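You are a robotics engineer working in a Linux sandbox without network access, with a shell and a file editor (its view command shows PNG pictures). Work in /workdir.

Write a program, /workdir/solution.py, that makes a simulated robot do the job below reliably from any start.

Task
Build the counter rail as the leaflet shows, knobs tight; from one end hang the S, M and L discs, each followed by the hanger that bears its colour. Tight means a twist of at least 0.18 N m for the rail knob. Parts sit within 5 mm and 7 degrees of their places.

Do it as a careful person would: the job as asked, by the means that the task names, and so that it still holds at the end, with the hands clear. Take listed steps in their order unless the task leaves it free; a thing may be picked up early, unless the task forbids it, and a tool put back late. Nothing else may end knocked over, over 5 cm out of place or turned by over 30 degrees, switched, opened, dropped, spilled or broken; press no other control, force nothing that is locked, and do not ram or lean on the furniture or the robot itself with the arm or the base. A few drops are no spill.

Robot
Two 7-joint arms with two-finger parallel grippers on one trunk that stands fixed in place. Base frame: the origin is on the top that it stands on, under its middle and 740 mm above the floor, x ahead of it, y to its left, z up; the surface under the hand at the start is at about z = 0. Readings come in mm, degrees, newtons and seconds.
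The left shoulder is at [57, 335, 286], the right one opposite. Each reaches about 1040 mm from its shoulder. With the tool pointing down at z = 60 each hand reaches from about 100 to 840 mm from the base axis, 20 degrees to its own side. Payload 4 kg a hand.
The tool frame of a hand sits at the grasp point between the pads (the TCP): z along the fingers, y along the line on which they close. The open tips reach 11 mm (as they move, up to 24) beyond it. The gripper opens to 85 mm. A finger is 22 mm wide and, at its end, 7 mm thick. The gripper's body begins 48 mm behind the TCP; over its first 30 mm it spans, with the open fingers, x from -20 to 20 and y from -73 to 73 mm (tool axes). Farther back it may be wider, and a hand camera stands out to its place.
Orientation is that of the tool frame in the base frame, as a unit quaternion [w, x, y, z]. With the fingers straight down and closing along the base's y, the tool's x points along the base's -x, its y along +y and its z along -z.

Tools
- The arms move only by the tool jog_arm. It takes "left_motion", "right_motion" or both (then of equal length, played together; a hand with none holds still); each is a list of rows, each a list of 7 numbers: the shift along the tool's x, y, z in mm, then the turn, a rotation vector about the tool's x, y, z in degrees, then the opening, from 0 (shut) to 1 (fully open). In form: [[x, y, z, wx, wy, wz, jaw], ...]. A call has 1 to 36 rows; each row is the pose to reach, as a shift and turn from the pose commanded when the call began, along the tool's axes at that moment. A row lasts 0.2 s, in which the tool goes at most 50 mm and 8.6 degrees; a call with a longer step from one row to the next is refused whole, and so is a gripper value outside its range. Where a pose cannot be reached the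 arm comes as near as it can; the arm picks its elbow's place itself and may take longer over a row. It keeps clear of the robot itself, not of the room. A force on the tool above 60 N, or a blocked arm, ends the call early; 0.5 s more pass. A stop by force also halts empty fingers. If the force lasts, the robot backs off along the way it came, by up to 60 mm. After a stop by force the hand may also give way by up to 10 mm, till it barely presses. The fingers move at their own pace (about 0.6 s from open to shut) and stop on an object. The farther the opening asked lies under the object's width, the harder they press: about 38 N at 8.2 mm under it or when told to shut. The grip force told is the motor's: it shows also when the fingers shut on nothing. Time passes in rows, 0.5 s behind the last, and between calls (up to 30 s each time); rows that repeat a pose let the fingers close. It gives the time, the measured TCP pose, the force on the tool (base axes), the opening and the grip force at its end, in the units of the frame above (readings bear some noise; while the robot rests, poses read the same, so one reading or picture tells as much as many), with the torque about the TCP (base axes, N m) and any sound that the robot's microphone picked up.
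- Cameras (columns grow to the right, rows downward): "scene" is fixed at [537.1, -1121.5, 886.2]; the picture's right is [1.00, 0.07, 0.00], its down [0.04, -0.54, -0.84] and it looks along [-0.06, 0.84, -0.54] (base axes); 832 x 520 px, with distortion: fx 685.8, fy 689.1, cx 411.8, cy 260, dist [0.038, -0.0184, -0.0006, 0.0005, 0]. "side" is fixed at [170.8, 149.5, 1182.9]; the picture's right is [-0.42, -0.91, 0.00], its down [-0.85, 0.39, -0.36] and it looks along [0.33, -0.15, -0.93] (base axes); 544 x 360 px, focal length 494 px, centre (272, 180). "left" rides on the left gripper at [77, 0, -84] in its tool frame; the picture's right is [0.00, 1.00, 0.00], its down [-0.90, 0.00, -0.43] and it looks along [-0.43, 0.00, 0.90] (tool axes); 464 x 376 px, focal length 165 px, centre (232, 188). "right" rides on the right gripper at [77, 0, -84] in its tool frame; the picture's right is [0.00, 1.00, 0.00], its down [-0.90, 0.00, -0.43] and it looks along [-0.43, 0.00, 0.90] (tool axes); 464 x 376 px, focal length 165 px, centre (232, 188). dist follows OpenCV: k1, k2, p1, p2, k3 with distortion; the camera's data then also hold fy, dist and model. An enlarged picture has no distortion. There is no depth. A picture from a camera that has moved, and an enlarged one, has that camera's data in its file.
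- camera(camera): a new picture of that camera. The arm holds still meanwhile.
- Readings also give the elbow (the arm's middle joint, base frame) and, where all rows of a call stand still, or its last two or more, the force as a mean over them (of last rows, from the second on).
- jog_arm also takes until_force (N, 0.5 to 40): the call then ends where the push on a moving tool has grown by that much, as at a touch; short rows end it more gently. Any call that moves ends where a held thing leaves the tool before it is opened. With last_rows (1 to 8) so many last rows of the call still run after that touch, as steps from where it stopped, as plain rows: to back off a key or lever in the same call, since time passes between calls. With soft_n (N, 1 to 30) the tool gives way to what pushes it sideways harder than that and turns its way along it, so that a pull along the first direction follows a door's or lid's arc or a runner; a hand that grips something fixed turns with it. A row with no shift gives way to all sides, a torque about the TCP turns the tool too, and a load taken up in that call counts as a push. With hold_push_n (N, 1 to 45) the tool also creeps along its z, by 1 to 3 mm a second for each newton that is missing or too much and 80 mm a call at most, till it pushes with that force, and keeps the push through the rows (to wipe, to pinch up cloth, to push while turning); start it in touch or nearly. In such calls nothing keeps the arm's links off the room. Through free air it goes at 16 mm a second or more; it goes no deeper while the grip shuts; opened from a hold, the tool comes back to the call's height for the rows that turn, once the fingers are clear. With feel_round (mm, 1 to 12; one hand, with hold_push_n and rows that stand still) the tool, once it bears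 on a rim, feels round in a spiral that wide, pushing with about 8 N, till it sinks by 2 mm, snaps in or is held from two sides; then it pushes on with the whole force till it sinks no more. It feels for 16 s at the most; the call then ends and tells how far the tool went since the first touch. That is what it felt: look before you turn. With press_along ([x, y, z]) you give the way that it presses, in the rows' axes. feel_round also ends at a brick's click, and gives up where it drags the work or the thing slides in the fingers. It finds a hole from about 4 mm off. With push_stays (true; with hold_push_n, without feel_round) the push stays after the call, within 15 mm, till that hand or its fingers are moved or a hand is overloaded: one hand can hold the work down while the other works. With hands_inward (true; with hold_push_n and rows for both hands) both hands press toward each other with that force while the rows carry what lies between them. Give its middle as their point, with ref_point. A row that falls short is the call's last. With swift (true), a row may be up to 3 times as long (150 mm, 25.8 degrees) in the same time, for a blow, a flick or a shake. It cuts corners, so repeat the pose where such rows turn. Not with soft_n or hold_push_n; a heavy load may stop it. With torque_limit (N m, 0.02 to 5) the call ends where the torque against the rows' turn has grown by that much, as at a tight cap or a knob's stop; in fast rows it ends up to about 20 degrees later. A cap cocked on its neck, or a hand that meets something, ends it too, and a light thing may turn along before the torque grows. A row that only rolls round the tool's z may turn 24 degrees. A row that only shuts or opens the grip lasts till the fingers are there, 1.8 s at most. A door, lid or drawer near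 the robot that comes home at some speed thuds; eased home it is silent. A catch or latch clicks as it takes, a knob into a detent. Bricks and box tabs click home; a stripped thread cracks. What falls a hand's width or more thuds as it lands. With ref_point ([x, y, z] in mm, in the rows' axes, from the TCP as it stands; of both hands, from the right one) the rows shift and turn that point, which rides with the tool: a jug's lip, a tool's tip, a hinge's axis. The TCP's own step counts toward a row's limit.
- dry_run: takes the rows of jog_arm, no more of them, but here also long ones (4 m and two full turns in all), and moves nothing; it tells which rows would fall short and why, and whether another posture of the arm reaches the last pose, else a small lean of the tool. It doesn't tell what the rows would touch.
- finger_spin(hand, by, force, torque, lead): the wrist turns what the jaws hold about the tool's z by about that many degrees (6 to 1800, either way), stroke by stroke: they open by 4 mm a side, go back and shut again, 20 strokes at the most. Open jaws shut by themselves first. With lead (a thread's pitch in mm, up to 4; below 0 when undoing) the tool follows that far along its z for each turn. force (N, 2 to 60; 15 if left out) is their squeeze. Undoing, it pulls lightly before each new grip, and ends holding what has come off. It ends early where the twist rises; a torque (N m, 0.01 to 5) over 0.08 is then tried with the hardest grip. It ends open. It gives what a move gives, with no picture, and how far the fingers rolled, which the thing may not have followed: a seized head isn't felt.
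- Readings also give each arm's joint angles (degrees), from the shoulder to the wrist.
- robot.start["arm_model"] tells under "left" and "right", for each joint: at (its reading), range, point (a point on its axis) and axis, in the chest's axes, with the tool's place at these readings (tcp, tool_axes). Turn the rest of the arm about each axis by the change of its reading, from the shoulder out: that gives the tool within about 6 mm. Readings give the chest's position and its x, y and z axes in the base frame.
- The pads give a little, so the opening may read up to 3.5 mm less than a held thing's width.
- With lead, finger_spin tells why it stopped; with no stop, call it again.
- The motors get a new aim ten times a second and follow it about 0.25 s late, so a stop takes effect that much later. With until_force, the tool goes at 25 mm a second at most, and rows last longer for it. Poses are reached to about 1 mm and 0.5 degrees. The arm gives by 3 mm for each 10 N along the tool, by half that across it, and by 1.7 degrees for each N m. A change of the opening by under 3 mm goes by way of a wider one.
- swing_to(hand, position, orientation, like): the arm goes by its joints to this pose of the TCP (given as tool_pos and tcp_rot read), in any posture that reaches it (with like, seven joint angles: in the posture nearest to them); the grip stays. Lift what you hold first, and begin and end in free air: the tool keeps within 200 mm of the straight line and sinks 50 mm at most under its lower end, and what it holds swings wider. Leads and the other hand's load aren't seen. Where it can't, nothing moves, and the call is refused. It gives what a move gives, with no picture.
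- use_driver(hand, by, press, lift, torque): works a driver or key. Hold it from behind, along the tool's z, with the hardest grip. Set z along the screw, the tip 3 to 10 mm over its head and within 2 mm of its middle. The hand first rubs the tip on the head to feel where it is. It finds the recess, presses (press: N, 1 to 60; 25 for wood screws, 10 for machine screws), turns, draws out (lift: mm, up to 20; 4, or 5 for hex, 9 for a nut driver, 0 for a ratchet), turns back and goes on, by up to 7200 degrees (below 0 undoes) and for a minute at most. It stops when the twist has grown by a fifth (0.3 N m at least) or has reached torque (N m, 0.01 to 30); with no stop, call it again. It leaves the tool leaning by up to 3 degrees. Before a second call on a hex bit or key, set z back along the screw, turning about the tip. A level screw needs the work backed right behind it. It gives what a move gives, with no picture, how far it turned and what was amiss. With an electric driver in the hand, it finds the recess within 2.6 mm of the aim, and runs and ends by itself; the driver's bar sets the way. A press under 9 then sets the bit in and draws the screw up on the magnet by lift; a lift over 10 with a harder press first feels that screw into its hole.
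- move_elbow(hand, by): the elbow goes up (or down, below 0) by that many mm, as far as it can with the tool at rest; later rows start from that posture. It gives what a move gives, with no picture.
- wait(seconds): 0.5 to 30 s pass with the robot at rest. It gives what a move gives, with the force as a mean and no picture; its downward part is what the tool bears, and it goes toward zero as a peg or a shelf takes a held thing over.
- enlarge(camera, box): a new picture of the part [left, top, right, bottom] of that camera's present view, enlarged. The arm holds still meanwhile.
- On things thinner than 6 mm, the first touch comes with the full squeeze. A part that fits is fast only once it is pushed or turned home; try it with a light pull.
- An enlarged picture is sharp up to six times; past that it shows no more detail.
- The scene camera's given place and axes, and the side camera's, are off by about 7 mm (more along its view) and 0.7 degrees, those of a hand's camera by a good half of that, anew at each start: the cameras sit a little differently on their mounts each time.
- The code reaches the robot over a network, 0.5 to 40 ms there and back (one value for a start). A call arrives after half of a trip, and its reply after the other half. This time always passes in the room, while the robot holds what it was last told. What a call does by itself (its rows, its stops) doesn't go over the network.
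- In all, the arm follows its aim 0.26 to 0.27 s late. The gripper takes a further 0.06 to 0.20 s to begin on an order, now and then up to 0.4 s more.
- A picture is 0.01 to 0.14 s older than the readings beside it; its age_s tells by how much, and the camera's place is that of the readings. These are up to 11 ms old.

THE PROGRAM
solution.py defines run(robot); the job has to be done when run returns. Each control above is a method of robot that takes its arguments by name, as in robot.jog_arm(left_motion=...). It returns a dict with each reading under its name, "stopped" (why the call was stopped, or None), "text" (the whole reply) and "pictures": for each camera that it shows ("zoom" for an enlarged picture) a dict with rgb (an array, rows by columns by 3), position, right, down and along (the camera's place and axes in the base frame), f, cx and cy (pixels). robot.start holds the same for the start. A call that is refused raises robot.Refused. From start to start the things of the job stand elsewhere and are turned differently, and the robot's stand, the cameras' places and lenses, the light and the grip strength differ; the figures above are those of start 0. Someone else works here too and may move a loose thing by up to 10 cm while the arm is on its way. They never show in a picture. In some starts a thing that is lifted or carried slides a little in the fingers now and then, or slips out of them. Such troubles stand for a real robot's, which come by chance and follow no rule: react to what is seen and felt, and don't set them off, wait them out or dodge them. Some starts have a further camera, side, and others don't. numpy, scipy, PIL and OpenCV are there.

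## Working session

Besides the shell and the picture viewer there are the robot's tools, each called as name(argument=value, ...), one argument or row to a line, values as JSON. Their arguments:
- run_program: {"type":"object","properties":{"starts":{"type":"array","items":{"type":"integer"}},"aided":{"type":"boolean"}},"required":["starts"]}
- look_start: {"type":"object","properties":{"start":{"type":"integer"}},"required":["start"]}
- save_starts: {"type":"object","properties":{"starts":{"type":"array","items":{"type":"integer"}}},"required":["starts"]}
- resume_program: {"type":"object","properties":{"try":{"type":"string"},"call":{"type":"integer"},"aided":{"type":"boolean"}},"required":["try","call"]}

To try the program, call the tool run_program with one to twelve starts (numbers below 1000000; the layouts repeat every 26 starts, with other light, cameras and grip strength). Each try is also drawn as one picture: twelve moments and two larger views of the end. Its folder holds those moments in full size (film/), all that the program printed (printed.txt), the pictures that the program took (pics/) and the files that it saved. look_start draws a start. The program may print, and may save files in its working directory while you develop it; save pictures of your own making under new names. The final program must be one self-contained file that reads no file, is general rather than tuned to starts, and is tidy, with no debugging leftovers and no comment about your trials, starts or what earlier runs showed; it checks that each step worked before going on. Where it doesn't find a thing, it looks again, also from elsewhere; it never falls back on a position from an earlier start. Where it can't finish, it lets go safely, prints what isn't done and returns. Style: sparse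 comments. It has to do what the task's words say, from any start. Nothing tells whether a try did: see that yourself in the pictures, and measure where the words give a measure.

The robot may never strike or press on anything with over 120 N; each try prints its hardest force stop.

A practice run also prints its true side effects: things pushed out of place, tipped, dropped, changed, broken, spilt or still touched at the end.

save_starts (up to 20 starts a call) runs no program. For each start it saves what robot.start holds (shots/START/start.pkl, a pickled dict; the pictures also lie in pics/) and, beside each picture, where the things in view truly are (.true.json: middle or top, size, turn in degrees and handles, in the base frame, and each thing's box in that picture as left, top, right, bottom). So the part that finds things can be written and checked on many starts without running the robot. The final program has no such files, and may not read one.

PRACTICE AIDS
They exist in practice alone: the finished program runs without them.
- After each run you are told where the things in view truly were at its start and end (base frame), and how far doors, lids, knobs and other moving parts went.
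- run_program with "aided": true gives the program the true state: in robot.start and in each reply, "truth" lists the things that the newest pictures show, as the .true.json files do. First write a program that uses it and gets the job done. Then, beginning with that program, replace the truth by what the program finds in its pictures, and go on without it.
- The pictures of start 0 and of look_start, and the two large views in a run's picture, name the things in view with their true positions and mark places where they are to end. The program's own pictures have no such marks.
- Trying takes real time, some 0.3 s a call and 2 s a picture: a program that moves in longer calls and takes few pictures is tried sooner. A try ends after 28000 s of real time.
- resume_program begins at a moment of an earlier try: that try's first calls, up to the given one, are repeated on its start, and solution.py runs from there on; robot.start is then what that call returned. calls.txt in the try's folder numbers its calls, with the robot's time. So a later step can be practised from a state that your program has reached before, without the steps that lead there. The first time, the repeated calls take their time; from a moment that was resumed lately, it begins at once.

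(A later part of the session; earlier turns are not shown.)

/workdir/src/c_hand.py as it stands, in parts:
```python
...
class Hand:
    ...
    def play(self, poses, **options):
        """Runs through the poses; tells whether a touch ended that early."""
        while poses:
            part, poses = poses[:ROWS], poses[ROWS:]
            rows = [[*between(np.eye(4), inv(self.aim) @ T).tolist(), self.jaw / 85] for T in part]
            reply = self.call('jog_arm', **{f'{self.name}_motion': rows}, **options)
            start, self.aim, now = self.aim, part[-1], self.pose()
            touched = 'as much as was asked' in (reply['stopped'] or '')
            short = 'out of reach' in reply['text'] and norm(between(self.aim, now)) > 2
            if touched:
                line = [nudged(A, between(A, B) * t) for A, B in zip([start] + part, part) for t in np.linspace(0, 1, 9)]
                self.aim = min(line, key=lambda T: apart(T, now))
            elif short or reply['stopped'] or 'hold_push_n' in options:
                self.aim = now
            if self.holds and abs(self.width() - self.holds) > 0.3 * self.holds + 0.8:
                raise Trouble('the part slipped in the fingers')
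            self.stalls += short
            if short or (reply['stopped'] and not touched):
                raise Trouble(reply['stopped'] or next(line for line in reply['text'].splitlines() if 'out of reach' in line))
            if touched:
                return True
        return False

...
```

run_program(
  starts=[200,201,202,203,204,205,206,207,208,209,210,211],
  aided=true,
)

```text
start 200: the program ran to its end; ended at 1136 s after 657 calls; force stops 0; side effects: none; picture: runs/038_start200/film.png
truly, at the start (base frame, mm): rail upright middle [629.0, 290.0, 117.0], turned 45.0 degrees; rail upright middle [693.0, 353.0, 117.0], turned 45.0 degrees; notched bar middle [580.0, -57.0, 29.0], turned 45.0 degrees; yellow size disc middle [774.0, 293.0, 48.0], turned 45.0 degrees; small child hanger middle [266.0, -215.0, 86.0], turned 45.0 degrees; green size disc middle [697.0, 216.0, 48.0], turned 45.0 degrees; medium child hanger middle [227.0, -254.0, 86.0], turned 45.0 degrees; red size disc middle [735.0, 254.0, 48.0], turned 45.0 degrees; large child hanger middle [304.0, -176.0, 86.0], turned 45.0 degrees; rail knob middle [774.0, 145.0, 25.0], turned 45.0 degrees; rail knob middle [838.0, 208.0, 25.0], turned 45.0 degrees; rail foot middle [488.0, 35.0, 26.0], turned 45.0 degrees; rail board middle [502.0, 21.0, 32.0], turned 45.0 degrees
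truly, at the end (base frame, mm): rail upright middle [354.0, -99.0, 121.0], turned 44.0 degrees; rail upright middle [622.0, 170.0, 121.0], turned -47.0 degrees; notched bar middle [488.0, 35.0, 205.0], turned 45.0 degrees; yellow size disc middle [399.0, -53.0, 202.0], turned 46.0 degrees; small child hanger middle [433.0, -16.0, 139.0], turned 45.0 degrees; green size disc middle [470.0, 17.0, 202.0], turned 45.0 degrees; medium child hanger middle [506.0, 53.0, 139.0], turned 45.0 degrees; red size disc middle [541.0, 88.0, 202.0], turned 45.0 degrees; large child hanger middle [574.0, 126.0, 139.0], turned 45.0 degrees; rail knob middle [354.0, -99.0, 229.0], turned 136.0 degrees; rail knob middle [622.0, 170.0, 229.0], turned -143.0 degrees

start 201: the program ran to its end; ended at 1014 s after 572 calls; force stops 0; side effects: none; picture: runs/038_start201/film.png
truly, at the start (base frame, mm): rail upright middle [629.0, 290.0, 117.0], turned 45.0 degrees; rail upright middle [693.0, 354.0, 117.0], turned 45.0 degrees; notched bar middle [580.0, -57.0, 29.0], turned 45.0 degrees; yellow size disc middle [774.0, 293.0, 48.0], turned 45.0 degrees; small child hanger middle [266.0, -215.0, 86.0], turned 45.0 degrees; green size disc middle [697.0, 216.0, 48.0], turned 45.0 degrees; medium child hanger middle [227.0, -254.0, 86.0], turned 45.0 degrees; red size disc middle [735.0, 255.0, 48.0], turned 45.0 degrees; large child hanger middle [304.0, -176.0, 86.0], turned 45.0 degrees; rail knob middle [774.0, 145.0, 25.0], turned 45.0 degrees; rail knob middle [838.0, 209.0, 25.0], turned 45.0 degrees; rail foot middle [488.0, 35.0, 26.0], turned 45.0 degrees; rail board middle [502.0, 21.0, 32.0], turned 45.0 degrees; rail leaflet middle [245.0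, 179.0, 133.0], turned 42.0 degrees
truly, at the end (base frame, mm): rail upright middle [354.0, -99.0, 121.0], turned 44.0 degrees; rail upright middle [622.0, 170.0, 121.0], turned -47.0 degrees; notched bar middle [489.0, 36.0, 205.0], turned 45.0 degrees; yellow size disc middle [400.0, -53.0, 202.0], turned 45.0 degrees; small child hanger middle [434.0, -17.0, 139.0], turned 45.0 degrees; green size disc middle [471.0, 17.0, 202.0], turned 45.0 degrees; medium child hanger middle [505.0, 54.0, 139.0], turned 45.0 degrees; red size disc middle [541.0, 88.0, 202.0], turned 45.0 degrees; large child hanger middle [576.0, 124.0, 139.0], turned 45.0 degrees; rail knob middle [354.0, -99.0, 229.0], turned 130.0 degrees; rail knob middle [622.0, 169.0, 229.0], turned 112.0 degrees

start 202: the program ran to its end; ended at 1550 s after 937 calls; force stops 0; side effects: none; picture: runs/038_start202/film.png
truly, at the start (base frame, mm): rail upright middle [594.0, 254.0, 117.0], turned 45.0 degrees; rail upright middle [658.0, 318.0, 117.0], turned 45.0 degrees; notched bar middle [544.0, -92.0, 29.0], turned 45.0 degrees; yellow size disc middle [739.0, 258.0, 48.0], turned 45.0 degrees; small child hanger middle [230.0, -251.0, 86.0], turned 45.0 degrees; green size disc middle [661.0, 180.0, 48.0], turned 45.0 degrees; medium child hanger middle [191.0, -290.0, 86.0], turned 45.0 degrees; red size disc middle [700.0, 219.0, 48.0], turned 45.0 degrees; large child hanger middle [269.0, -212.0, 86.0], turned 45.0 degrees; rail knob middle [739.0, 109.0, 25.0], turned 45.0 degrees; rail knob middle [803.0, 173.0, 25.0], turned 45.0 degrees; rail foot middle [453.0, 0.0, 26.0], turned 45.0 degrees; rail board middle [467.0, -14.0, 32.0], turned 45.0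 degrees; rail leaflet middle [285.0, 256.0, 133.0], turned 51.0 degrees
truly, at the end (base frame, mm): rail upright middle [318.0, -135.0, 121.0], turned 43.0 degrees; rail upright middle [587.0, 134.0, 121.0], turned 43.0 degrees; notched bar middle [453.0, 0.0, 205.0], turned 45.0 degrees; yellow size disc middle [364.0, -90.0, 202.0], turned 45.0 degrees; small child hanger middle [398.0, -52.0, 139.0], turned 45.0 degrees; green size disc middle [435.0, -19.0, 202.0], turned 45.0 degrees; medium child hanger middle [471.0, 17.0, 139.0], turned 45.0 degrees; red size disc middle [505.0, 52.0, 202.0], turned 45.0 degrees; large child hanger middle [539.0, 89.0, 139.0], turned 45.0 degrees; rail knob middle [318.0, -135.0, 229.0], turned 133.0 degrees; rail knob middle [587.0, 134.0, 229.0], turned 177.0 degrees; rail leaflet middle [285.0, 256.0, 133.0], turned 51.0 degrees
truly, parts that move: white sample box right side turns from 90 (shut) to 0 (open) degrees: 0 at the start, 0 to 0 on the way, 0 at the end; white sample box right lid wing turns from 90 (shut) to 0 (open) degrees: 0 at the start, 0 to 0 on the way, 0 at the end; white sample box right back ear turns from 90 (shut) to 0 (open) degrees: 0 at the start, 0 to 0 on the way, 0 at the end; white sample box right front ear turns from 90 (shut) to 0 (open) degrees: -0 at the start, -0 to -0 on the way, -0 at the end

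start 203: the program ran to its end; ended at 1526 s after 903 calls; force stops 0; side effects: none; picture: runs/038_start203/film.png
truly, at the start (base frame, mm): rail upright middle [629.0, 290.0, 117.0], turned 45.0 degrees; rail upright middle [693.0, 354.0, 117.0], turned 45.0 degrees; notched bar middle [580.0, -57.0, 29.0], turned 45.0 degrees; yellow size disc middle [774.0, 293.0, 48.0], turned 45.0 degrees; small child hanger middle [266.0, -215.0, 86.0], turned 45.0 degrees; green size disc middle [697.0, 216.0, 48.0], turned 45.0 degrees; medium child hanger middle [227.0, -254.0, 86.0], turned 45.0 degrees; red size disc middle [735.0, 255.0, 48.0], turned 45.0 degrees; large child hanger middle [304.0, -176.0, 86.0], turned 45.0 degrees; rail knob middle [774.0, 145.0, 25.0], turned 45.0 degrees; rail knob middle [838.0, 209.0, 25.0], turned 45.0 degrees; rail foot middle [488.0, 35.0, 26.0], turned 45.0 degrees; rail board middle [502.0, 21.0, 32.0], turned 45.0 degrees; rail leaflet middle [268.0, 184.0, 133.0], turned 44.0 degrees
truly, at the end (base frame, mm): rail upright middle [354.0, -99.0, 121.0], turned 43.0 degrees; rail upright middle [622.0, 169.0, 121.0], turned -47.0 degrees; notched bar middle [488.0, 35.0, 205.0], turned 45.0 degrees; yellow size disc middle [399.0, -53.0, 202.0], turned 45.0 degrees; small child hanger middle [435.0, -16.0, 139.0], turned 45.0 degrees; green size disc middle [471.0, 17.0, 202.0], turned 45.0 degrees; medium child hanger middle [505.0, 53.0, 139.0], turned 45.0 degrees; red size disc middle [542.0, 88.0, 202.0], turned 45.0 degrees; large child hanger middle [576.0, 124.0, 139.0], turned 45.0 degrees; rail knob middle [354.0, -99.0, 229.0], turned -157.0 degrees; rail knob middle [622.0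, 169.0, 229.0], turned -158.0 degrees

start 204: the program ran to its end; ended at 1056 s after 587 calls; force stops 0; side effects: none; picture: runs/038_start204/film.png
truly, at the start (base frame, mm): rail upright middle [629.0, 290.0, 117.0], turned 45.0 degrees; rail upright middle [693.0, 353.0, 117.0], turned 45.0 degrees; notched bar middle [580.0, -57.0, 29.0], turned 45.0 degrees; yellow size disc middle [774.0, 293.0, 48.0], turned 45.0 degrees; small child hanger middle [266.0, -215.0, 86.0], turned 45.0 degrees; green size disc middle [697.0, 216.0, 48.0], turned 45.0 degrees; medium child hanger middle [227.0, -254.0, 86.0], turned 45.0 degrees; red size disc middle [735.0, 254.0, 48.0], turned 45.0 degrees; large child hanger middle [304.0, -176.0, 86.0], turned 45.0 degrees; rail knob middle [774.0, 145.0, 25.0], turned 45.0 degrees; rail knob middle [838.0, 208.0, 25.0], turned 45.0 degrees; rail foot middle [488.0, 35.0, 26.0], turned 45.0 degrees; rail board middle [502.0, 21.0, 32.0], turned 45.0 degrees
truly, at the end (base frame, mm): rail upright middle [354.0, -99.0, 121.0], turned 44.0 degrees; rail upright middle [622.0, 169.0, 121.0], turned -46.0 degrees; notched bar middle [488.0, 35.0, 205.0], turned 45.0 degrees; yellow size disc middle [399.0, -54.0, 202.0], turned 46.0 degrees; small child hanger middle [435.0, -16.0, 139.0], turned 45.0 degrees; green size disc middle [470.0, 17.0, 202.0], turned 45.0 degrees; medium child hanger middle [508.0, 51.0, 139.0], turned 45.0 degrees; red size disc middle [541.0, 89.0, 202.0], turned 45.0 degrees; large child hanger middle [577.0, 123.0, 139.0], turned 45.0 degrees; rail knob middle [354.0, -99.0, 229.0], turned 145.0 degrees; rail knob middle [622.0, 169.0, 229.0], turned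 129.0 degrees; rail leaflet middle [314.0, 261.0, 133.0], turned 51.0 degrees

start 205: the program ran to its end; ended at 1138 s after 666 calls; force stops 0; side effects: none; picture: runs/038_start205/film.png
truly, at the start (base frame, mm): rail upright middle [629.0, 290.0, 117.0], turned 45.0 degrees; rail upright middle [693.0, 354.0, 117.0], turned 45.0 degrees; notched bar middle [580.0, -57.0, 29.0], turned 45.0 degrees; yellow size disc middle [774.0, 293.0, 48.0], turned 45.0 degrees; small child hanger middle [266.0, -215.0, 86.0], turned 45.0 degrees; green size disc middle [697.0, 216.0, 48.0], turned 45.0 degrees; medium child hanger middle [227.0, -254.0, 86.0], turned 45.0 degrees; red size disc middle [735.0, 255.0, 48.0], turned 45.0 degrees; large child hanger middle [304.0, -176.0, 86.0], turned 45.0 degrees; rail knob middle [774.0, 145.0, 25.0], turned 45.0 degrees; rail knob middle [838.0, 209.0, 25.0], turned 45.0 degrees; rail foot middle [488.0, 35.0, 26.0], turned 45.0 degrees; rail board middle [502.0, 21.0, 32.0], turned 45.0 degrees
truly, at the end (base frame, mm): rail upright middle [354.0, -99.0, 121.0], turned 43.0 degrees; rail upright middle [622.0, 170.0, 121.0], turned -47.0 degrees; notched bar middle [488.0, 35.0, 205.0], turned 45.0 degrees; yellow size disc middle [400.0, -53.0, 202.0], turned 46.0 degrees; small child hanger middle [435.0, -17.0, 139.0], turned 45.0 degrees; green size disc middle [470.0, 18.0, 202.0], turned 45.0 degrees; medium child hanger middle [505.0, 55.0, 139.0], turned 45.0 degrees; red size disc middle [541.0, 88.0, 202.0], turned 45.0 degrees; large child hanger middle [576.0, 126.0, 139.0], turned 45.0 degrees; rail knob middle [354.0, -99.0, 229.0], turned 127.0 degrees; rail knob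 middle [622.0, 170.0, 229.0], turned -145.0 degrees; rail leaflet middle [257.0, 217.0, 133.0], turned 45.0 degrees

start 206: the program ran to its end; ended at 1037 s after 577 calls; force stops 0; side effects: none; picture: runs/038_start206/film.png
truly, at the start (base frame, mm): rail upright middle [629.0, 290.0, 117.0], turned 45.0 degrees; rail upright middle [693.0, 353.0, 117.0], turned 45.0 degrees; notched bar middle [580.0, -57.0, 29.0], turned 45.0 degrees; yellow size disc middle [774.0, 293.0, 48.0], turned 45.0 degrees; small child hanger middle [266.0, -215.0, 86.0], turned 45.0 degrees; green size disc middle [697.0, 216.0, 48.0], turned 45.0 degrees; medium child hanger middle [227.0, -254.0, 86.0], turned 45.0 degrees; red size disc middle [735.0, 254.0, 48.0], turned 45.0 degrees; large child hanger middle [304.0, -176.0, 86.0], turned 45.0 degrees; rail knob middle [774.0, 145.0, 25.0], turned 45.0 degrees; rail knob middle [838.0, 208.0, 25.0], turned 45.0 degrees; rail foot middle [488.0, 35.0, 26.0], turned 45.0 degrees; rail board middle [502.0, 21.0, 32.0], turned 45.0 degrees
truly, at the end (base frame, mm): rail upright middle [354.0, -99.0, 121.0], turned 44.0 degrees; rail upright middle [622.0, 169.0, 121.0], turned -47.0 degrees; notched bar middle [489.0, 35.0, 205.0], turned 45.0 degrees; yellow size disc middle [399.0, -54.0, 202.0], turned 45.0 degrees; small child hanger middle [434.0, -17.0, 139.0], turned 45.0 degrees; green size disc middle [470.0, 17.0, 202.0], turned 45.0 degrees; medium child hanger middle [505.0, 53.0, 139.0], turned 45.0 degrees; red size disc middle [541.0, 88.0, 202.0], turned 45.0 degrees; large child hanger middle [576.0, 124.0, 139.0], turned 45.0 degrees; rail knob middle [354.0, -99.0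, 229.0], turned 135.0 degrees; rail knob middle [622.0, 169.0, 229.0], turned 116.0 degrees; rail leaflet middle [308.0, 221.0, 133.0], turned 46.0 degrees

start 207: the program ran to its end; ended at 1131 s after 667 calls; force stops 0; side effects: none; picture: runs/038_start207/film.png
truly, at the start (base frame, mm): rail upright middle [629.0, 290.0, 117.0], turned 45.0 degrees; rail upright middle [693.0, 354.0, 117.0], turned 45.0 degrees; notched bar middle [580.0, -57.0, 29.0], turned 45.0 degrees; yellow size disc middle [774.0, 293.0, 48.0], turned 45.0 degrees; small child hanger middle [266.0, -215.0, 86.0], turned 45.0 degrees; green size disc middle [697.0, 216.0, 48.0], turned 45.0 degrees; medium child hanger middle [227.0, -254.0, 86.0], turned 45.0 degrees; red size disc middle [735.0, 255.0, 48.0], turned 45.0 degrees; large child hanger middle [304.0, -176.0, 86.0], turned 45.0 degrees; rail knob middle [774.0, 145.0, 25.0], turned 45.0 degrees; rail knob middle [838.0, 209.0, 25.0], turned 45.0 degrees; rail foot middle [488.0, 35.0, 26.0], turned 45.0 degrees; rail board middle [502.0, 21.0, 32.0], turned 45.0 degrees
truly, at the end (base frame, mm): rail upright middle [354.0, -99.0, 121.0], turned 43.0 degrees; rail upright middle [622.0, 169.0, 121.0], turned -47.0 degrees; notched bar middle [488.0, 35.0, 205.0], turned 45.0 degrees; yellow size disc middle [400.0, -52.0, 202.0], turned 46.0 degrees; small child hanger middle [436.0, -18.0, 139.0], turned 45.0 degrees; green size disc middle [470.0, 18.0, 202.0], turned 45.0 degrees; medium child hanger middle [506.0, 53.0, 139.0], turned 45.0 degrees; red size disc middle [541.0, 89.0, 202.0], turned 45.0 degrees; large child hanger middle [576.0, 124.0, 139.0], turned 45.0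 degrees; rail knob middle [354.0, -99.0, 229.0], turned 141.0 degrees; rail knob middle [622.0, 169.0, 229.0], turned -113.0 degrees; rail leaflet middle [274.0, 236.0, 133.0], turned 44.0 degrees

start 208: the program ran to its end; ended at 1240 s after 737 calls; force stops 0; side effects: none; picture: runs/038_start208/film.png
truly, at the start (base frame, mm): rail upright middle [629.0, 290.0, 117.0], turned 45.0 degrees; rail upright middle [693.0, 353.0, 117.0], turned 45.0 degrees; notched bar middle [580.0, -57.0, 29.0], turned 45.0 degrees; yellow size disc middle [774.0, 293.0, 48.0], turned 45.0 degrees; small child hanger middle [266.0, -215.0, 86.0], turned 45.0 degrees; green size disc middle [697.0, 216.0, 48.0], turned 45.0 degrees; medium child hanger middle [227.0, -254.0, 86.0], turned 45.0 degrees; red size disc middle [735.0, 254.0, 48.0], turned 45.0 degrees; large child hanger middle [304.0, -176.0, 86.0], turned 45.0 degrees; rail knob middle [774.0, 145.0, 25.0], turned 45.0 degrees; rail knob middle [838.0, 208.0, 25.0], turned 45.0 degrees; rail foot middle [488.0, 35.0, 26.0], turned 45.0 degrees; rail board middle [502.0, 21.0, 32.0], turned 45.0 degrees
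truly, at the end (base frame, mm): rail upright middle [354.0, -99.0, 121.0], turned 43.0 degrees; rail upright middle [622.0, 169.0, 121.0], turned -47.0 degrees; notched bar middle [488.0, 35.0, 205.0], turned 45.0 degrees; yellow size disc middle [400.0, -53.0, 202.0], turned 45.0 degrees; small child hanger middle [434.0, -16.0, 139.0], turned 45.0 degrees; green size disc middle [471.0, 17.0, 202.0], turned 45.0 degrees; medium child hanger middle [504.0, 54.0, 139.0], turned 45.0 degrees; red size disc middle [541.0, 87.0, 202.0], turned 45.0 degrees; large child hanger middle [575.0, 125.0, 139.0], turned 45.0 degrees; rail knob middle [354.0, -99.0, 229.0], turned 144.0 degrees; rail knob middle [622.0, 169.0, 229.0], turned -140.0 degrees; rail leaflet middle [284.0, 209.0, 133.0], turned 48.0 degrees

start 209: the program ran to its end; ended at 1034 s after 570 calls; force stops 0; side effects: none; picture: runs/038_start209/film.png
truly, at the start (base frame, mm): rail upright middle [629.0, 290.0, 117.0], turned 45.0 degrees; rail upright middle [693.0, 353.0, 117.0], turned 45.0 degrees; notched bar middle [580.0, -57.0, 29.0], turned 45.0 degrees; yellow size disc middle [774.0, 293.0, 48.0], turned 45.0 degrees; small child hanger middle [266.0, -215.0, 86.0], turned 45.0 degrees; green size disc middle [697.0, 216.0, 48.0], turned 45.0 degrees; medium child hanger middle [227.0, -254.0, 86.0], turned 45.0 degrees; red size disc middle [735.0, 254.0, 48.0], turned 45.0 degrees; large child hanger middle [304.0, -176.0, 86.0], turned 45.0 degrees; rail knob middle [774.0, 145.0, 25.0], turned 45.0 degrees; rail knob middle [838.0, 208.0, 25.0], turned 45.0 degrees; rail foot middle [488.0, 35.0, 26.0], turned 45.0 degrees; rail board middle [502.0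, 21.0, 32.0], turned 45.0 degrees
truly, at the end (base frame, mm): rail upright middle [354.0, -99.0, 121.0], turned 44.0 degrees; rail upright middle [622.0, 170.0, 121.0], turned -47.0 degrees; notched bar middle [488.0, 35.0, 205.0], turned 45.0 degrees; yellow size disc middle [399.0, -53.0, 202.0], turned 45.0 degrees; small child hanger middle [433.0, -16.0, 139.0], turned 45.0 degrees; green size disc middle [470.0, 17.0, 202.0], turned 45.0 degrees; medium child hanger middle [504.0, 54.0, 139.0], turned 45.0 degrees; red size disc middle [542.0, 88.0, 202.0], turned 45.0 degrees; large child hanger middle [575.0, 125.0, 139.0], turned 45.0 degrees; rail knob middle [354.0, -99.0, 229.0], turned 136.0 degrees; rail knob middle [622.0, 170.0, 229.0], turned -139.0 degrees; rail leaflet middle [289.0, 234.0, 133.0], turned 43.0 degrees

start 210: the program ran to its end; ended at 1355 s after 821 calls; force stops 0; side effects: none; picture: runs/038_start210/film.png
truly, at the start (base frame, mm): rail upright middle [629.0, 290.0, 117.0], turned 45.0 degrees; rail upright middle [693.0, 353.0, 117.0], turned 45.0 degrees; notched bar middle [580.0, -57.0, 29.0], turned 45.0 degrees; yellow size disc middle [774.0, 293.0, 48.0], turned 45.0 degrees; small child hanger middle [266.0, -215.0, 86.0], turned 45.0 degrees; green size disc middle [697.0, 216.0, 48.0], turned 45.0 degrees; medium child hanger middle [227.0, -254.0, 86.0], turned 45.0 degrees; red size disc middle [735.0, 254.0, 48.0], turned 45.0 degrees; large child hanger middle [304.0, -176.0, 86.0], turned 45.0 degrees; rail knob middle [774.0, 145.0, 25.0], turned 45.0 degrees; rail knob middle [838.0, 208.0, 25.0], turned 45.0 degrees; rail foot middle [488.0, 35.0, 26.0], turned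 45.0 degrees; rail board middle [502.0, 21.0, 32.0], turned 45.0 degrees
truly, at the end (base frame, mm): rail upright middle [354.0, -99.0, 121.0], turned 43.0 degrees; rail upright middle [622.0, 169.0, 121.0], turned -47.0 degrees; notched bar middle [488.0, 35.0, 205.0], turned 45.0 degrees; yellow size disc middle [668.0, 217.0, 45.0], turned 45.0 degrees; small child hanger middle [266.0, -215.0, 86.0], turned 45.0 degrees; green size disc middle [697.0, 216.0, 48.0], turned 45.0 degrees; medium child hanger middle [227.0, -254.0, 86.0], turned 45.0 degrees; red size disc middle [541.0, 87.0, 202.0], turned 46.0 degrees; large child hanger middle [305.0, -176.0, 86.0], turned 45.0 degrees; rail knob middle [354.0, -99.0, 229.0], turned 143.0 degrees; rail knob middle [622.0, 169.0, 229.0], turned -155.0 degrees; rail leaflet middle [263.0, 213.0, 133.0], turned 43.0 degrees

start 211: the program ran to its end; ended at 1318 s after 726 calls; force stops 0; side effects: none; picture: runs/038_start211/film.png
truly, at the start (base frame, mm): rail upright middle [594.0, 255.0, 117.0], turned 45.0 degrees; rail upright middle [658.0, 318.0, 117.0], turned 45.0 degrees; notched bar middle [544.0, -92.0, 29.0], turned 45.0 degrees; yellow size disc middle [739.0, 258.0, 48.0], turned 45.0 degrees; small child hanger middle [230.0, -251.0, 86.0], turned 45.0 degrees; green size disc middle [661.0, 180.0, 48.0], turned 45.0 degrees; medium child hanger middle [191.0, -289.0, 86.0], turned 45.0 degrees; red size disc middle [700.0, 219.0, 48.0], turned 45.0 degrees; large child hanger middle [269.0, -212.0, 86.0], turned 45.0 degrees; rail knob middle [739.0, 110.0, 25.0], turned 45.0 degrees; rail knob middle [803.0, 173.0, 25.0], turned 45.0 degrees; rail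 foot middle [453.0, 0.0, 26.0], turned 45.0 degrees; rail board middle [467.0, -14.0, 32.0], turned 45.0 degrees
truly, at the end (base frame, mm): rail upright middle [318.0, -134.0, 121.0], turned 43.0 degrees; rail upright middle [587.0, 134.0, 121.0], turned 43.0 degrees; notched bar middle [453.0, 0.0, 205.0], turned 45.0 degrees; yellow size disc middle [364.0, -89.0, 202.0], turned 45.0 degrees; small child hanger middle [398.0, -51.0, 139.0], turned 45.0 degrees; green size disc middle [435.0, -18.0, 202.0], turned 45.0 degrees; medium child hanger middle [469.0, 18.0, 139.0], turned 45.0 degrees; red size disc middle [505.0, 53.0, 202.0], turned 45.0 degrees; large child hanger middle [540.0, 90.0, 139.0], turned 45.0 degrees; rail knob middle [319.0, -134.0, 229.0], turned 131.0 degrees; rail knob middle [587.0, 134.0, 229.0], turned 171.0 degrees; rail leaflet middle [242.0, 205.0, 133.0], turned 34.0 degrees
```

```bash
cd /workdir; for s in 200 201 202 203 204 205 206 207 208 209 210 211; do echo "== $s"; grep -v '^$' runs/038_start$s/printed.txt | grep -v -E '^ +[0-9]+ (spot|feel|lower|seek|spin|letters|still|choose|guess|elbow|leaflet|foot|put)' | sed -E 's/ +/ /g; s/(-?[0-9]+)\.[0-9]? /\1 /g; s/the part slipped in the fingers/slip/; s/ pics.*//' | cut -c1-120; done
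```

```text
== 200
red hanger: slip
 1058 inspect red hanger [-277 -11 138 0 1 0 ] 0.68
The rail is built and hung.
RSS 347 CPU 140
END 1136 [] 
== 201
The rail is built and hung.
RSS 299 CPU 109
END 1013 [] 
== 202
yellow disc: slip
 910 inspect yellow disc [355 -15 47 0 0 179.9] 0.52
red disc: slip
 1142 inspect red disc [296 -14 47 -0 0 -0.2] 0.54
 1267 SHORT left [-378 42 227 113 -113 25.] [ 77 29 -19 91 38 48 -70.]
green hanger: left hand out of reach, approached as far as the arm can: row 2 (row 2: the arm would meet the other arm; 
 1279 SHORT left [-379 42 221 113 -113 25.] [ 78 30 -18 91 38 48 -71.]
green hanger: left hand out of reach, approached as far as the arm can: row 1 (row 1: the arm would meet the other arm; 
 1301 SHORT right [-345 -142 431 -134 84 32.] [115 -22 103 80 3 117 -33.]
green hanger: right hand out of reach, approached as far as the arm can: row 21 (row 21: joint 6 at its end (1 is at the
 1302 SHORT right [-345 -143 434 -134 84 31.] [115 -22 105 80 3 118 -31.]
 1313 SHORT right [-345 -143 430 -122 -89 -13.] [115 -22 105 80 3 117 104.]
green hanger: right hand out of reach, approached as far as the arm can: row 16 (row 16: joint 6 at its end (1 is at the
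 1314 SHORT right [-345 -144 435 -123 -90 -13.] [118 -17 116 80 -0 118 113.]
 1342 offer green hanger right [-56 56 400 -73 95 46.6] [ -48 88 467 102 -132 13.7]
 1417 touched green hanger [ 25 -1 213 3 0 0 ]
The rail is built and hung.
RSS 348 CPU 156
END 1550 [] 
== 203
first upright: slip
bar: slip
 334 inspect bar [ 0 -90 20 -0 -0 179.9] 0.72
first knob: slip
 532 inspect first knob [-135 -77 25 -35 -115 -26.8] 0.56
 609 inspect first knob [-150 -100 25 -43 -146 -15 ] 0.70
 679 inspect first knob [-151 -125 25 -26 86 -35.4] 0.69
 749 inspect first knob [-149 -120 25 0 0 -45 ] 0.60
The rail is built and hung.
RSS 347 CPU 190
END 1526 [] 
== 204
The rail is built and hung.
RSS 293 CPU 113
END 1055 [] 
== 205
second upright: slip
 271 inspect second upright [304 50 190 -0 -0 57.5] 0.70
The rail is built and hung.
RSS 335 CPU 138
END 1137 [] 
== 206
first upright: slip
The rail is built and hung.
RSS 294 CPU 119
END 1036 [] 
== 207
first upright: slip
first upright: slip
 243 inspect first upright [-95 100 190 0 -0 -2.4] 0.62
The rail is built and hung.
RSS 346 CPU 141
END 1130 [] 
== 208
first upright: slip
 244 inspect first upright [-187 92 190 -0 -0 -86.6] 0.62
first knob: the first knob is not where it was
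 435 inspect first knob [349 -86 25 0 0 -45 ] 0.65
The rail is built and hung.
RSS 349 CPU 152
END 1240 [] 
== 209
The rail is built and hung.
RSS 293 CPU 112
END 1033 [] 
== 210
second knob: the second knob is not where it was
 579 inspect second knob [ 300 -109 24 0 -0 -45 ] 0.70
yellow disc: slip
 904 inspect green disc [276 -20 47 3 -0 179.9] 0.38
 943 inspect yellow disc [ 256 0 44 -42 -0 -174.7] 0.62
yellow disc: the yellow disc cannot be reached
 1038 inspect yellow disc [256 0 44 -0 27 0.3] 0.63
green disc: the green disc cannot be reached
 1124 inspect green disc [276 -20 47 3 0 179.8] 0.48
yellow disc: the yellow disc cannot be reached
 1255 inspect yellow disc [255 1 44 -0 27 0.2] 0.64
green disc: the green disc cannot be reached
 1340 inspect green disc [276 -20 47 2 -5 179.4] 0.47
Stopped, as the yellow disc cannot be reached.
Not done: yellow disc, green disc, yellow hanger, green hanger, red hanger
RSS 350 CPU 201
END 1355 ['yellow disc', 'green disc', 'yellow hanger', 'green hanger', 'red hanger'] 
== 211
 1026 SHORT left [-378 41 228 113 -113 26.] [ 78 29 -18 91 38 49 -70.]
green hanger: left hand out of reach, approached as far as the arm can: row 2 (row 2: the arm would meet the other arm; 
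 1038 SHORT left [-378 41 228 113 -113 26.] [ 78 29 -18 91 38 49 -70.]
green hanger: left hand out of reach, approached as far as the arm can: row 1 (row 1: the arm would meet the other arm; 
 1060 SHORT right [-344 -142 430 -134 84 33.] [115 -22 104 81 3 117 -33.]
green hanger: right hand out of reach, approached as far as the arm can: row 21 (row 21: joint 6 at its end (1 is at the
 1060 SHORT right [-344 -142 431 -134 84 33.] [116 -22 106 80 3 118 -32.]
 1072 SHORT right [-344 -143 429 -122 -89 -12.] [116 -22 106 80 3 118 105.]
green hanger: right hand out of reach, approached as far as the arm can: row 16 (row 16: joint 6 at its end (1 is at the
 1073 SHORT right [-343 -143 429 -122 -89 -12.] [117 -21 108 80 2 118 106.]
 1102 offer green hanger right [-56 56 399 -73 95 47.1] [ -48 87 467 101 -133 13.4]
The rail is built and hung.
RSS 293 CPU 144
END 1318 [] 
```

```bash
cd /workdir; wc src/*.py; cat src/a_base.py src/b_shapes.py
```

```text
  107   360  2559 src/a_base.py
  170  1205  8519 src/b_shapes.py
  230  1651 12977 src/b_sight.py
   82   586  5150 src/b_survey.py
  192  1177  9594 src/c_hand.py
  301  2291 17058 src/d_parts.py
  648  3917 34740 src/e_job.py
 1730 11187 90597 total
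"""Builds the counter rail, then hangs the size discs and the hangers on it.

The left hand mounts; the right hand gives a second view, and helps to regrasp what has been dropped.
Poses are 4x4 matrices, in mm and degrees.
"""
import collections
import contextlib
import dataclasses
import functools
import itertools

import cv2
import numpy as np
from scipy import ndimage
from scipy.spatial import cKDTree
from scipy.spatial.distance import cdist
from scipy.spatial.transform import Rotation


class Trouble(Exception):
    """A step did not go as planned."""


class NoWay(Trouble):
    """There is no room for a move."""


class DeadEnd(Exception):
    """The job cannot be finished."""


# Geometry

def shift(x=0.0, y=0.0, z=0.0):
    T = np.eye(4)
    T[:3, 3] = x, y, z
    return T


def turn(x=0.0, y=0.0, z=0.0):
    T = np.eye(4)
    T[:3, :3] = Rotation.from_rotvec([x, y, z], degrees=True).as_matrix()
    return T


def placed(T, point):
    T = T.copy()
    T[:3, 3] = point
    return T


def at_height(T, z):
    return placed(T, [*T[:2, 3], z])


def aligned(a, b):
    """The least turn that takes the direction a to b."""
    return turn(*Rotation.align_vectors([b], [a])[0].as_rotvec(degrees=True))


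def nudged(T, step):
    """T shifted and turned about its own origin, along the base's axes."""
    return placed(turn(*step[3:]) @ T, T[:3, 3] + step[:3])


def between(A, B):
    """The step that nudges A to B."""
    return np.r_[B[:3, 3] - A[:3, 3], Rotation.from_matrix(B[:3, :3] @ A[:3, :3].T).as_rotvec(degrees=True)]


def apart(A, B):
    """How far apart two poses are, a degree counting as 2 mm."""
    return norm(between(A, B) * [1, 1, 1, 2, 2, 2])


def spaced(poses, most):
    """The poses after the first, with more put in so that none are over `most` apart, and with no repeats."""
    return [nudged(A, between(A, B) * t) for A, B in zip(poses, poses[1:]) if apart(A, B) > 0.01
            for t in np.linspace(0, 1, 2 + int(apart(A, B) / most))[1:]]


def apply(T, points):
    return np.asarray(points, float) @ T[:3, :3].T + T[:3, 3]


def unit(v):
    return v / np.maximum(np.linalg.norm(v, axis=-1, keepdims=True), 1e-9)


def angle(a, b):
    return np.degrees(np.arccos(np.clip(unit(a) @ unit(b), -1, 1)))


def wrap(degrees):
    return (degrees + 180) % 360 - 180


def heading(T):
    return np.degrees(np.arctan2(T[1, 0] - T[0, 1], T[0, 0] + T[1, 1]))


def down(yaw):
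    return turn(z=yaw) @ turn(y=180)


inv, norm = np.linalg.inv, np.linalg.norm
UP, NOTHING = np.array([0, 0, 1.0]), np.zeros((0, 3))


# Shapes

def skin(rings, hollow=False):
    """Samples the edges of a surface given as rings of points: (point, two facet normals, length) per row."""
    rings = np.asarray(rings, float)
    ahead = np.roll(rings, -1, 1)
    facets = unit(np.cross(ahead[:-1] - rings[1:], ahead[1:] - rings[:-1])) * (-1 if hollow else 1)
    middles = rings.mean(1)
    caps = [np.broadcast_to(unit(middles[a] - middles[b]), rings[:1].shape) for a, b in ((0, 1), (-1, -2))]
    capped = np.concatenate([caps[0], facets, caps[1]])
    edges = [(rings, ahead, capped[:-1], capped[1:]), (rings[:-1], rings[1:], np.roll(facets, 1, 1), facets)]
    a, b, n1, n2 = (np.vstack([edge[k].reshape(-1, 3) for edge in edges]) for k in range(4))
    length = norm(b - a, axis=1)
    counts = np.maximum(np.ceil(length / np.clip(length / 25, 2.5, 15)), 1).astype(int)
    row = np.repeat(np.arange(len(a)), counts)
    t = np.concatenate([(np.arange(n) + 0.5) / n for n in counts])[:, None]
    return np.c_[a[row] + (b - a)[row] * t, n1[row], n2[row], (length / counts)[row]]


def prism(outline, low, high, frame=np.eye(4), hollow=False):
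    return skin([apply(frame, [(x, y, z) for x, y in outline]) for z in (low, high)], hollow)


def arc(radius, first=0, last=345, count=24):
    a = np.radians(np.linspace(first, last, count))
    return radius * np.c_[np.cos(a), np.sin(a)]


def oblong(x, y):
    return [(x, y), (-x, y), (-x, -y), (x, -y)]


def lathe(profile):
    return skin([[(x, y, z) for x, y in arc(radius, 0, 350, 36)] for radius, z in profile])


def dense(line, step=5):
    line = np.asarray(line, float)
    return np.vstack([np.linspace(a, b, int(np.ceil(norm(b - a) / step)), endpoint=False) for a, b in zip(line, line[1:])] + [line[-1:]])


def wire(line, radius=3):
    along = unit(np.gradient(line, axis=0))
    across = np.cross(along, [1, 0, 0])
    return skin([p + np.outer(arc(radius, 0, 330, 12)[:, 0], [1, 0, 0]) + np.outer(arc(radius, 0, 330, 12)[:, 1], a) for p, a in zip(line, across)])


def grid(*axes):
    return np.array(list(itertools.product(*axes)), float)


FACING_X = turn(z=90) @ turn(x=90)
SOCKETS, NOTCHES = (-190, 190), (-125, -75, -25, 25, 75, 125)


class Shape:
    """`skins` are (ink, edges), fitted to pictures. `marks` are (ink, points, weight), for the search.
    `close_ups` are (point, size in mm) that are worth a picture. `twins` are lists of poses that look much the same
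    from afar. `core` are the middles of 3 mm balls that hide the shape's own edges; `solid` are boxes that hide others."""

    def __init__(self, skins, marks, close_ups=(), twins=(), core=NOTHING, solid=()):
        self.skins, self.marks, self.close_ups, self.twins, self.core, self.solid = skins, marks, close_ups, twins, core, np.array(solid)
        points = np.vstack([edges[:, :3] for _, edges in skins] + [marks[0][1]])
        self.points = points[np.unique(np.round(points / 3), axis=0, return_index=True)[1]]

    def hides(self, points, eye):
        way = unit(eye - points)
        ahead = way @ self.core.T - (way * points).sum(1)[:, None]
        return ((ahead > 5) & (cdist(points, self.core, 'sqeuclidean') - ahead ** 2 < 2.8 ** 2)).any(1)


def foot_shape():
    frames = [prism(oblong(half, half), 40.9, 41, shift(x), hollow) for x in SOCKETS for half, hollow in ((14.1, False), (9.1, True))]
    rim = np.vstack([grid(range(-200, 201, 25), (-67, 67), [41]), grid((-230, 230), (-40, 0, 40), [41])])
    return Shape([('bright', np.vstack(frames))],
                 [('wood', grid(range(-210, 211, 30), (-45, -22, 22, 45), [41]), 1), ('wood', rim, -1)],
                 [((x, 0, 41), 80) for x in SOCKETS], solid=[((-220, -55, 11), (220, 55, 40))])


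def leaflet_shape():
    """A sheet that leans back from its lower edge, and the prop behind it."""
    tent = [(x, y, z) for y, z in dense([(0, 0), (134, 265), (193, 0)], 10) for x in range(-210, 211, 14)]
    return Shape([('bright', prism(oblong(210, 148.5), -0.5, 0.5, turn(x=63) @ shift(y=148.5)))], [('paper', np.array(tent), 1)])


def upright_shape():
    body = np.vstack([prism(oblong(8, 8), -180, 0), prism(arc(3), 0, 31)])
    body[:, 9] *= np.where(body[:, 2] > -1, 4, 1)
    ends = [flip @ shift(z=z) for flip in (np.eye(4), shift(z=-165) @ turn(x=180)) for z in (0, -8, 8, -16, 16, -24, 24, -32, 32)]
    return Shape([('any', body)],
                 [('metal', grid([0], [0], range(-175, 31, 10)), 1), ('plumb', grid((-7, 7), (-7, 7), range(-150, 0, 15)), 2)],
                 [((0, 0, 8), 70), ((0, 0, -120), 170)],
                 [[turn(z=a) for a in (0, 30, 60)], ends])


def bar_shape():
    top = [(x + dx, z) for x in NOTCHES[::-1] for dx, z in ((6.5, 10), (4, 7.5), (4, 3), (-4, 3), (-4, 7.5), (-6.5, 10))]
    pieces = [prism([(-180, -10), (180, -10), (180, 10), *top, (-180, 10)], -4, 4, turn(x=90))]
    pieces += [prism(arc(11), -10, 10, shift(x)) for x in SOCKETS] + [prism(arc(3.9), 9.9, 10, shift(x), True) for x in SOCKETS]
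    body = np.vstack(pieces)
    body[:, 9] *= np.where(body[:, 9] < 5, 2, 0.5)
    marks = np.vstack([grid(range(-180, 181, 10), [0], [8]), grid((-197, -190, 190, 197), (-7, 7), [8])])
    return Shape([('any', body)], [('metal', marks, 1)], [((-150, 0, 5), 140), ((0, 0, 5), 170), ((150, 0, 5), 140)],
                 [[shift(z=z) @ turn(x=a) @ shift(z=-z) for a in range(0, 360, 30) for z in (0, 8, -8)],
                  [shift(x) @ turn(x=a) for x in (0, -7, 7, -14, 14, -50, 50) for a in (0, 180)]])


def knob_shape():
    profile = [(8.5, -14), (10.9, -11.6), (12.5, -9), (13.5, -5.5), (14, -2), (13.9, 2.5), (12.5, 6.8), (10, 10.5), (7.2, 12.7), (4, 14)]
    ring = np.c_[arc(24, 0, 315, 8), np.zeros(8)]
    return Shape([('dark', lathe(0.985 * np.array(profile)))], [('dark', grid((-7, 7), (-7, 7), (-5, 5)), 1), ('dark', ring, -1)], [((0, 0, 0), 60)])


def disc_shape(colour):
    outline = [*arc(38, -78, 258, 56), (-4.5, -30), (-4.5, 6), (4.5, 6), (4.5, -30)]
    face = np.vstack([arc(33, -60, 240, 16), arc(20, -45, 225, 8)])
    return Shape([(colour, prism(outline, -2, 2, FACING_X))], [(colour, np.c_[np.zeros(24), face], 1)], [((0, 0, 0), 125)],
                 [[turn(x=a) for a in range(0, 360, 15)]], solid=[((-2, -y, -z), (2, y, z)) for y, z in arc(39, 15, 75, 5)])


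def hanger_outline(span):
    return [(0, -65.5), (0.45 * span, -75.5), (span - 5, -102.5), (span, -113.5), (span - 7, -124.5), (0, -124.5)]


def hanger_shape(colour, span):
    half = hanger_outline(span)
    loop = half + [(-y, z) for y, z in half[-2::-1]]
    lines = [dense([(0, y, z) for y, z in line], step) for line, step in ((loop, 8), ([(0, -42), (0, -30.5), *arc(20, -30, 205, 20)], 4))]
    return Shape([('blue', np.vstack([wire(line) for line in lines])), (colour, prism(oblong(7, 7), -61.5, -43.5))],
                 [('blue', np.vstack(lines)[::2], 1), (colour, grid((-4, 4), (-4, 4), (-57, -48)), 0.8)],
                 [((0, 0, -20), 120), ((0, 0, -65), 320)],
                 [[np.eye(4), turn(z=180)]],
                 np.vstack([dense(line, 3) for line in lines] + [grid((-4, 0, 4), (-4, 0, 4), range(-58, -45, 4))]))


FOOT, LEAFLET, UPRIGHT, BAR, KNOB = foot_shape(), leaflet_shape(), upright_shape(), bar_shape(), knob_shape()


def fingertips(width):
    return np.interp(width, [0, 28, 52, 70, 85], [24, 23.5, 21, 17, 11])


def gripper(width):
    """Boxes (low corner, high corner) that hold the hand, in the tool frame."""
    gap, tip = width / 2, fingertips(width)
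    finger = [((-11, gap, tip - 38), (11, gap + 7.5, tip)), ((-13, gap + 6, tip - 38), (13, gap + 15, tip - 18)),
              ((-18, gap * 0.8 + 2, tip - 56), (18, gap * 0.8 + 38, tip - 38)), ((-19, gap * 0.4 + 4, -55), (19, gap * 0.4 + 56, tip - 56))]
    finger += [((a[0], -b[1], a[2]), (b[0], -a[1], b[2])) for a, b in finger]
    return np.array(finger + [((-20, -68, -80), (20, 68, -50)), ((-42, -46, -330), (42, 46, -80)), ((42, -24, -135), (98, 24, -88))])


def block(low, high, step=7):
    return grid(*[np.linspace(a, b, int((b - a) / step) + 2) for a, b in zip(low, high)])


@functools.cache
def hand_points(width):
    return np.vstack([block(low, high, max(7, min(high - low) / 4)) for low, high in gripper(width)])


def inside(boxes, points, margin):
    low, high = boxes[:, 0] - margin, boxes[:, 1] + margin
    near = points[((points > low.min(0)) & (points < high.max(0))).all(1), None]
    return ((near > low) & (near < high)).all(2).any()


def corners(boxes):
    return boxes[:, list(itertools.product((0, 1), repeat=3)), range(3)].reshape(-1, 3)
```

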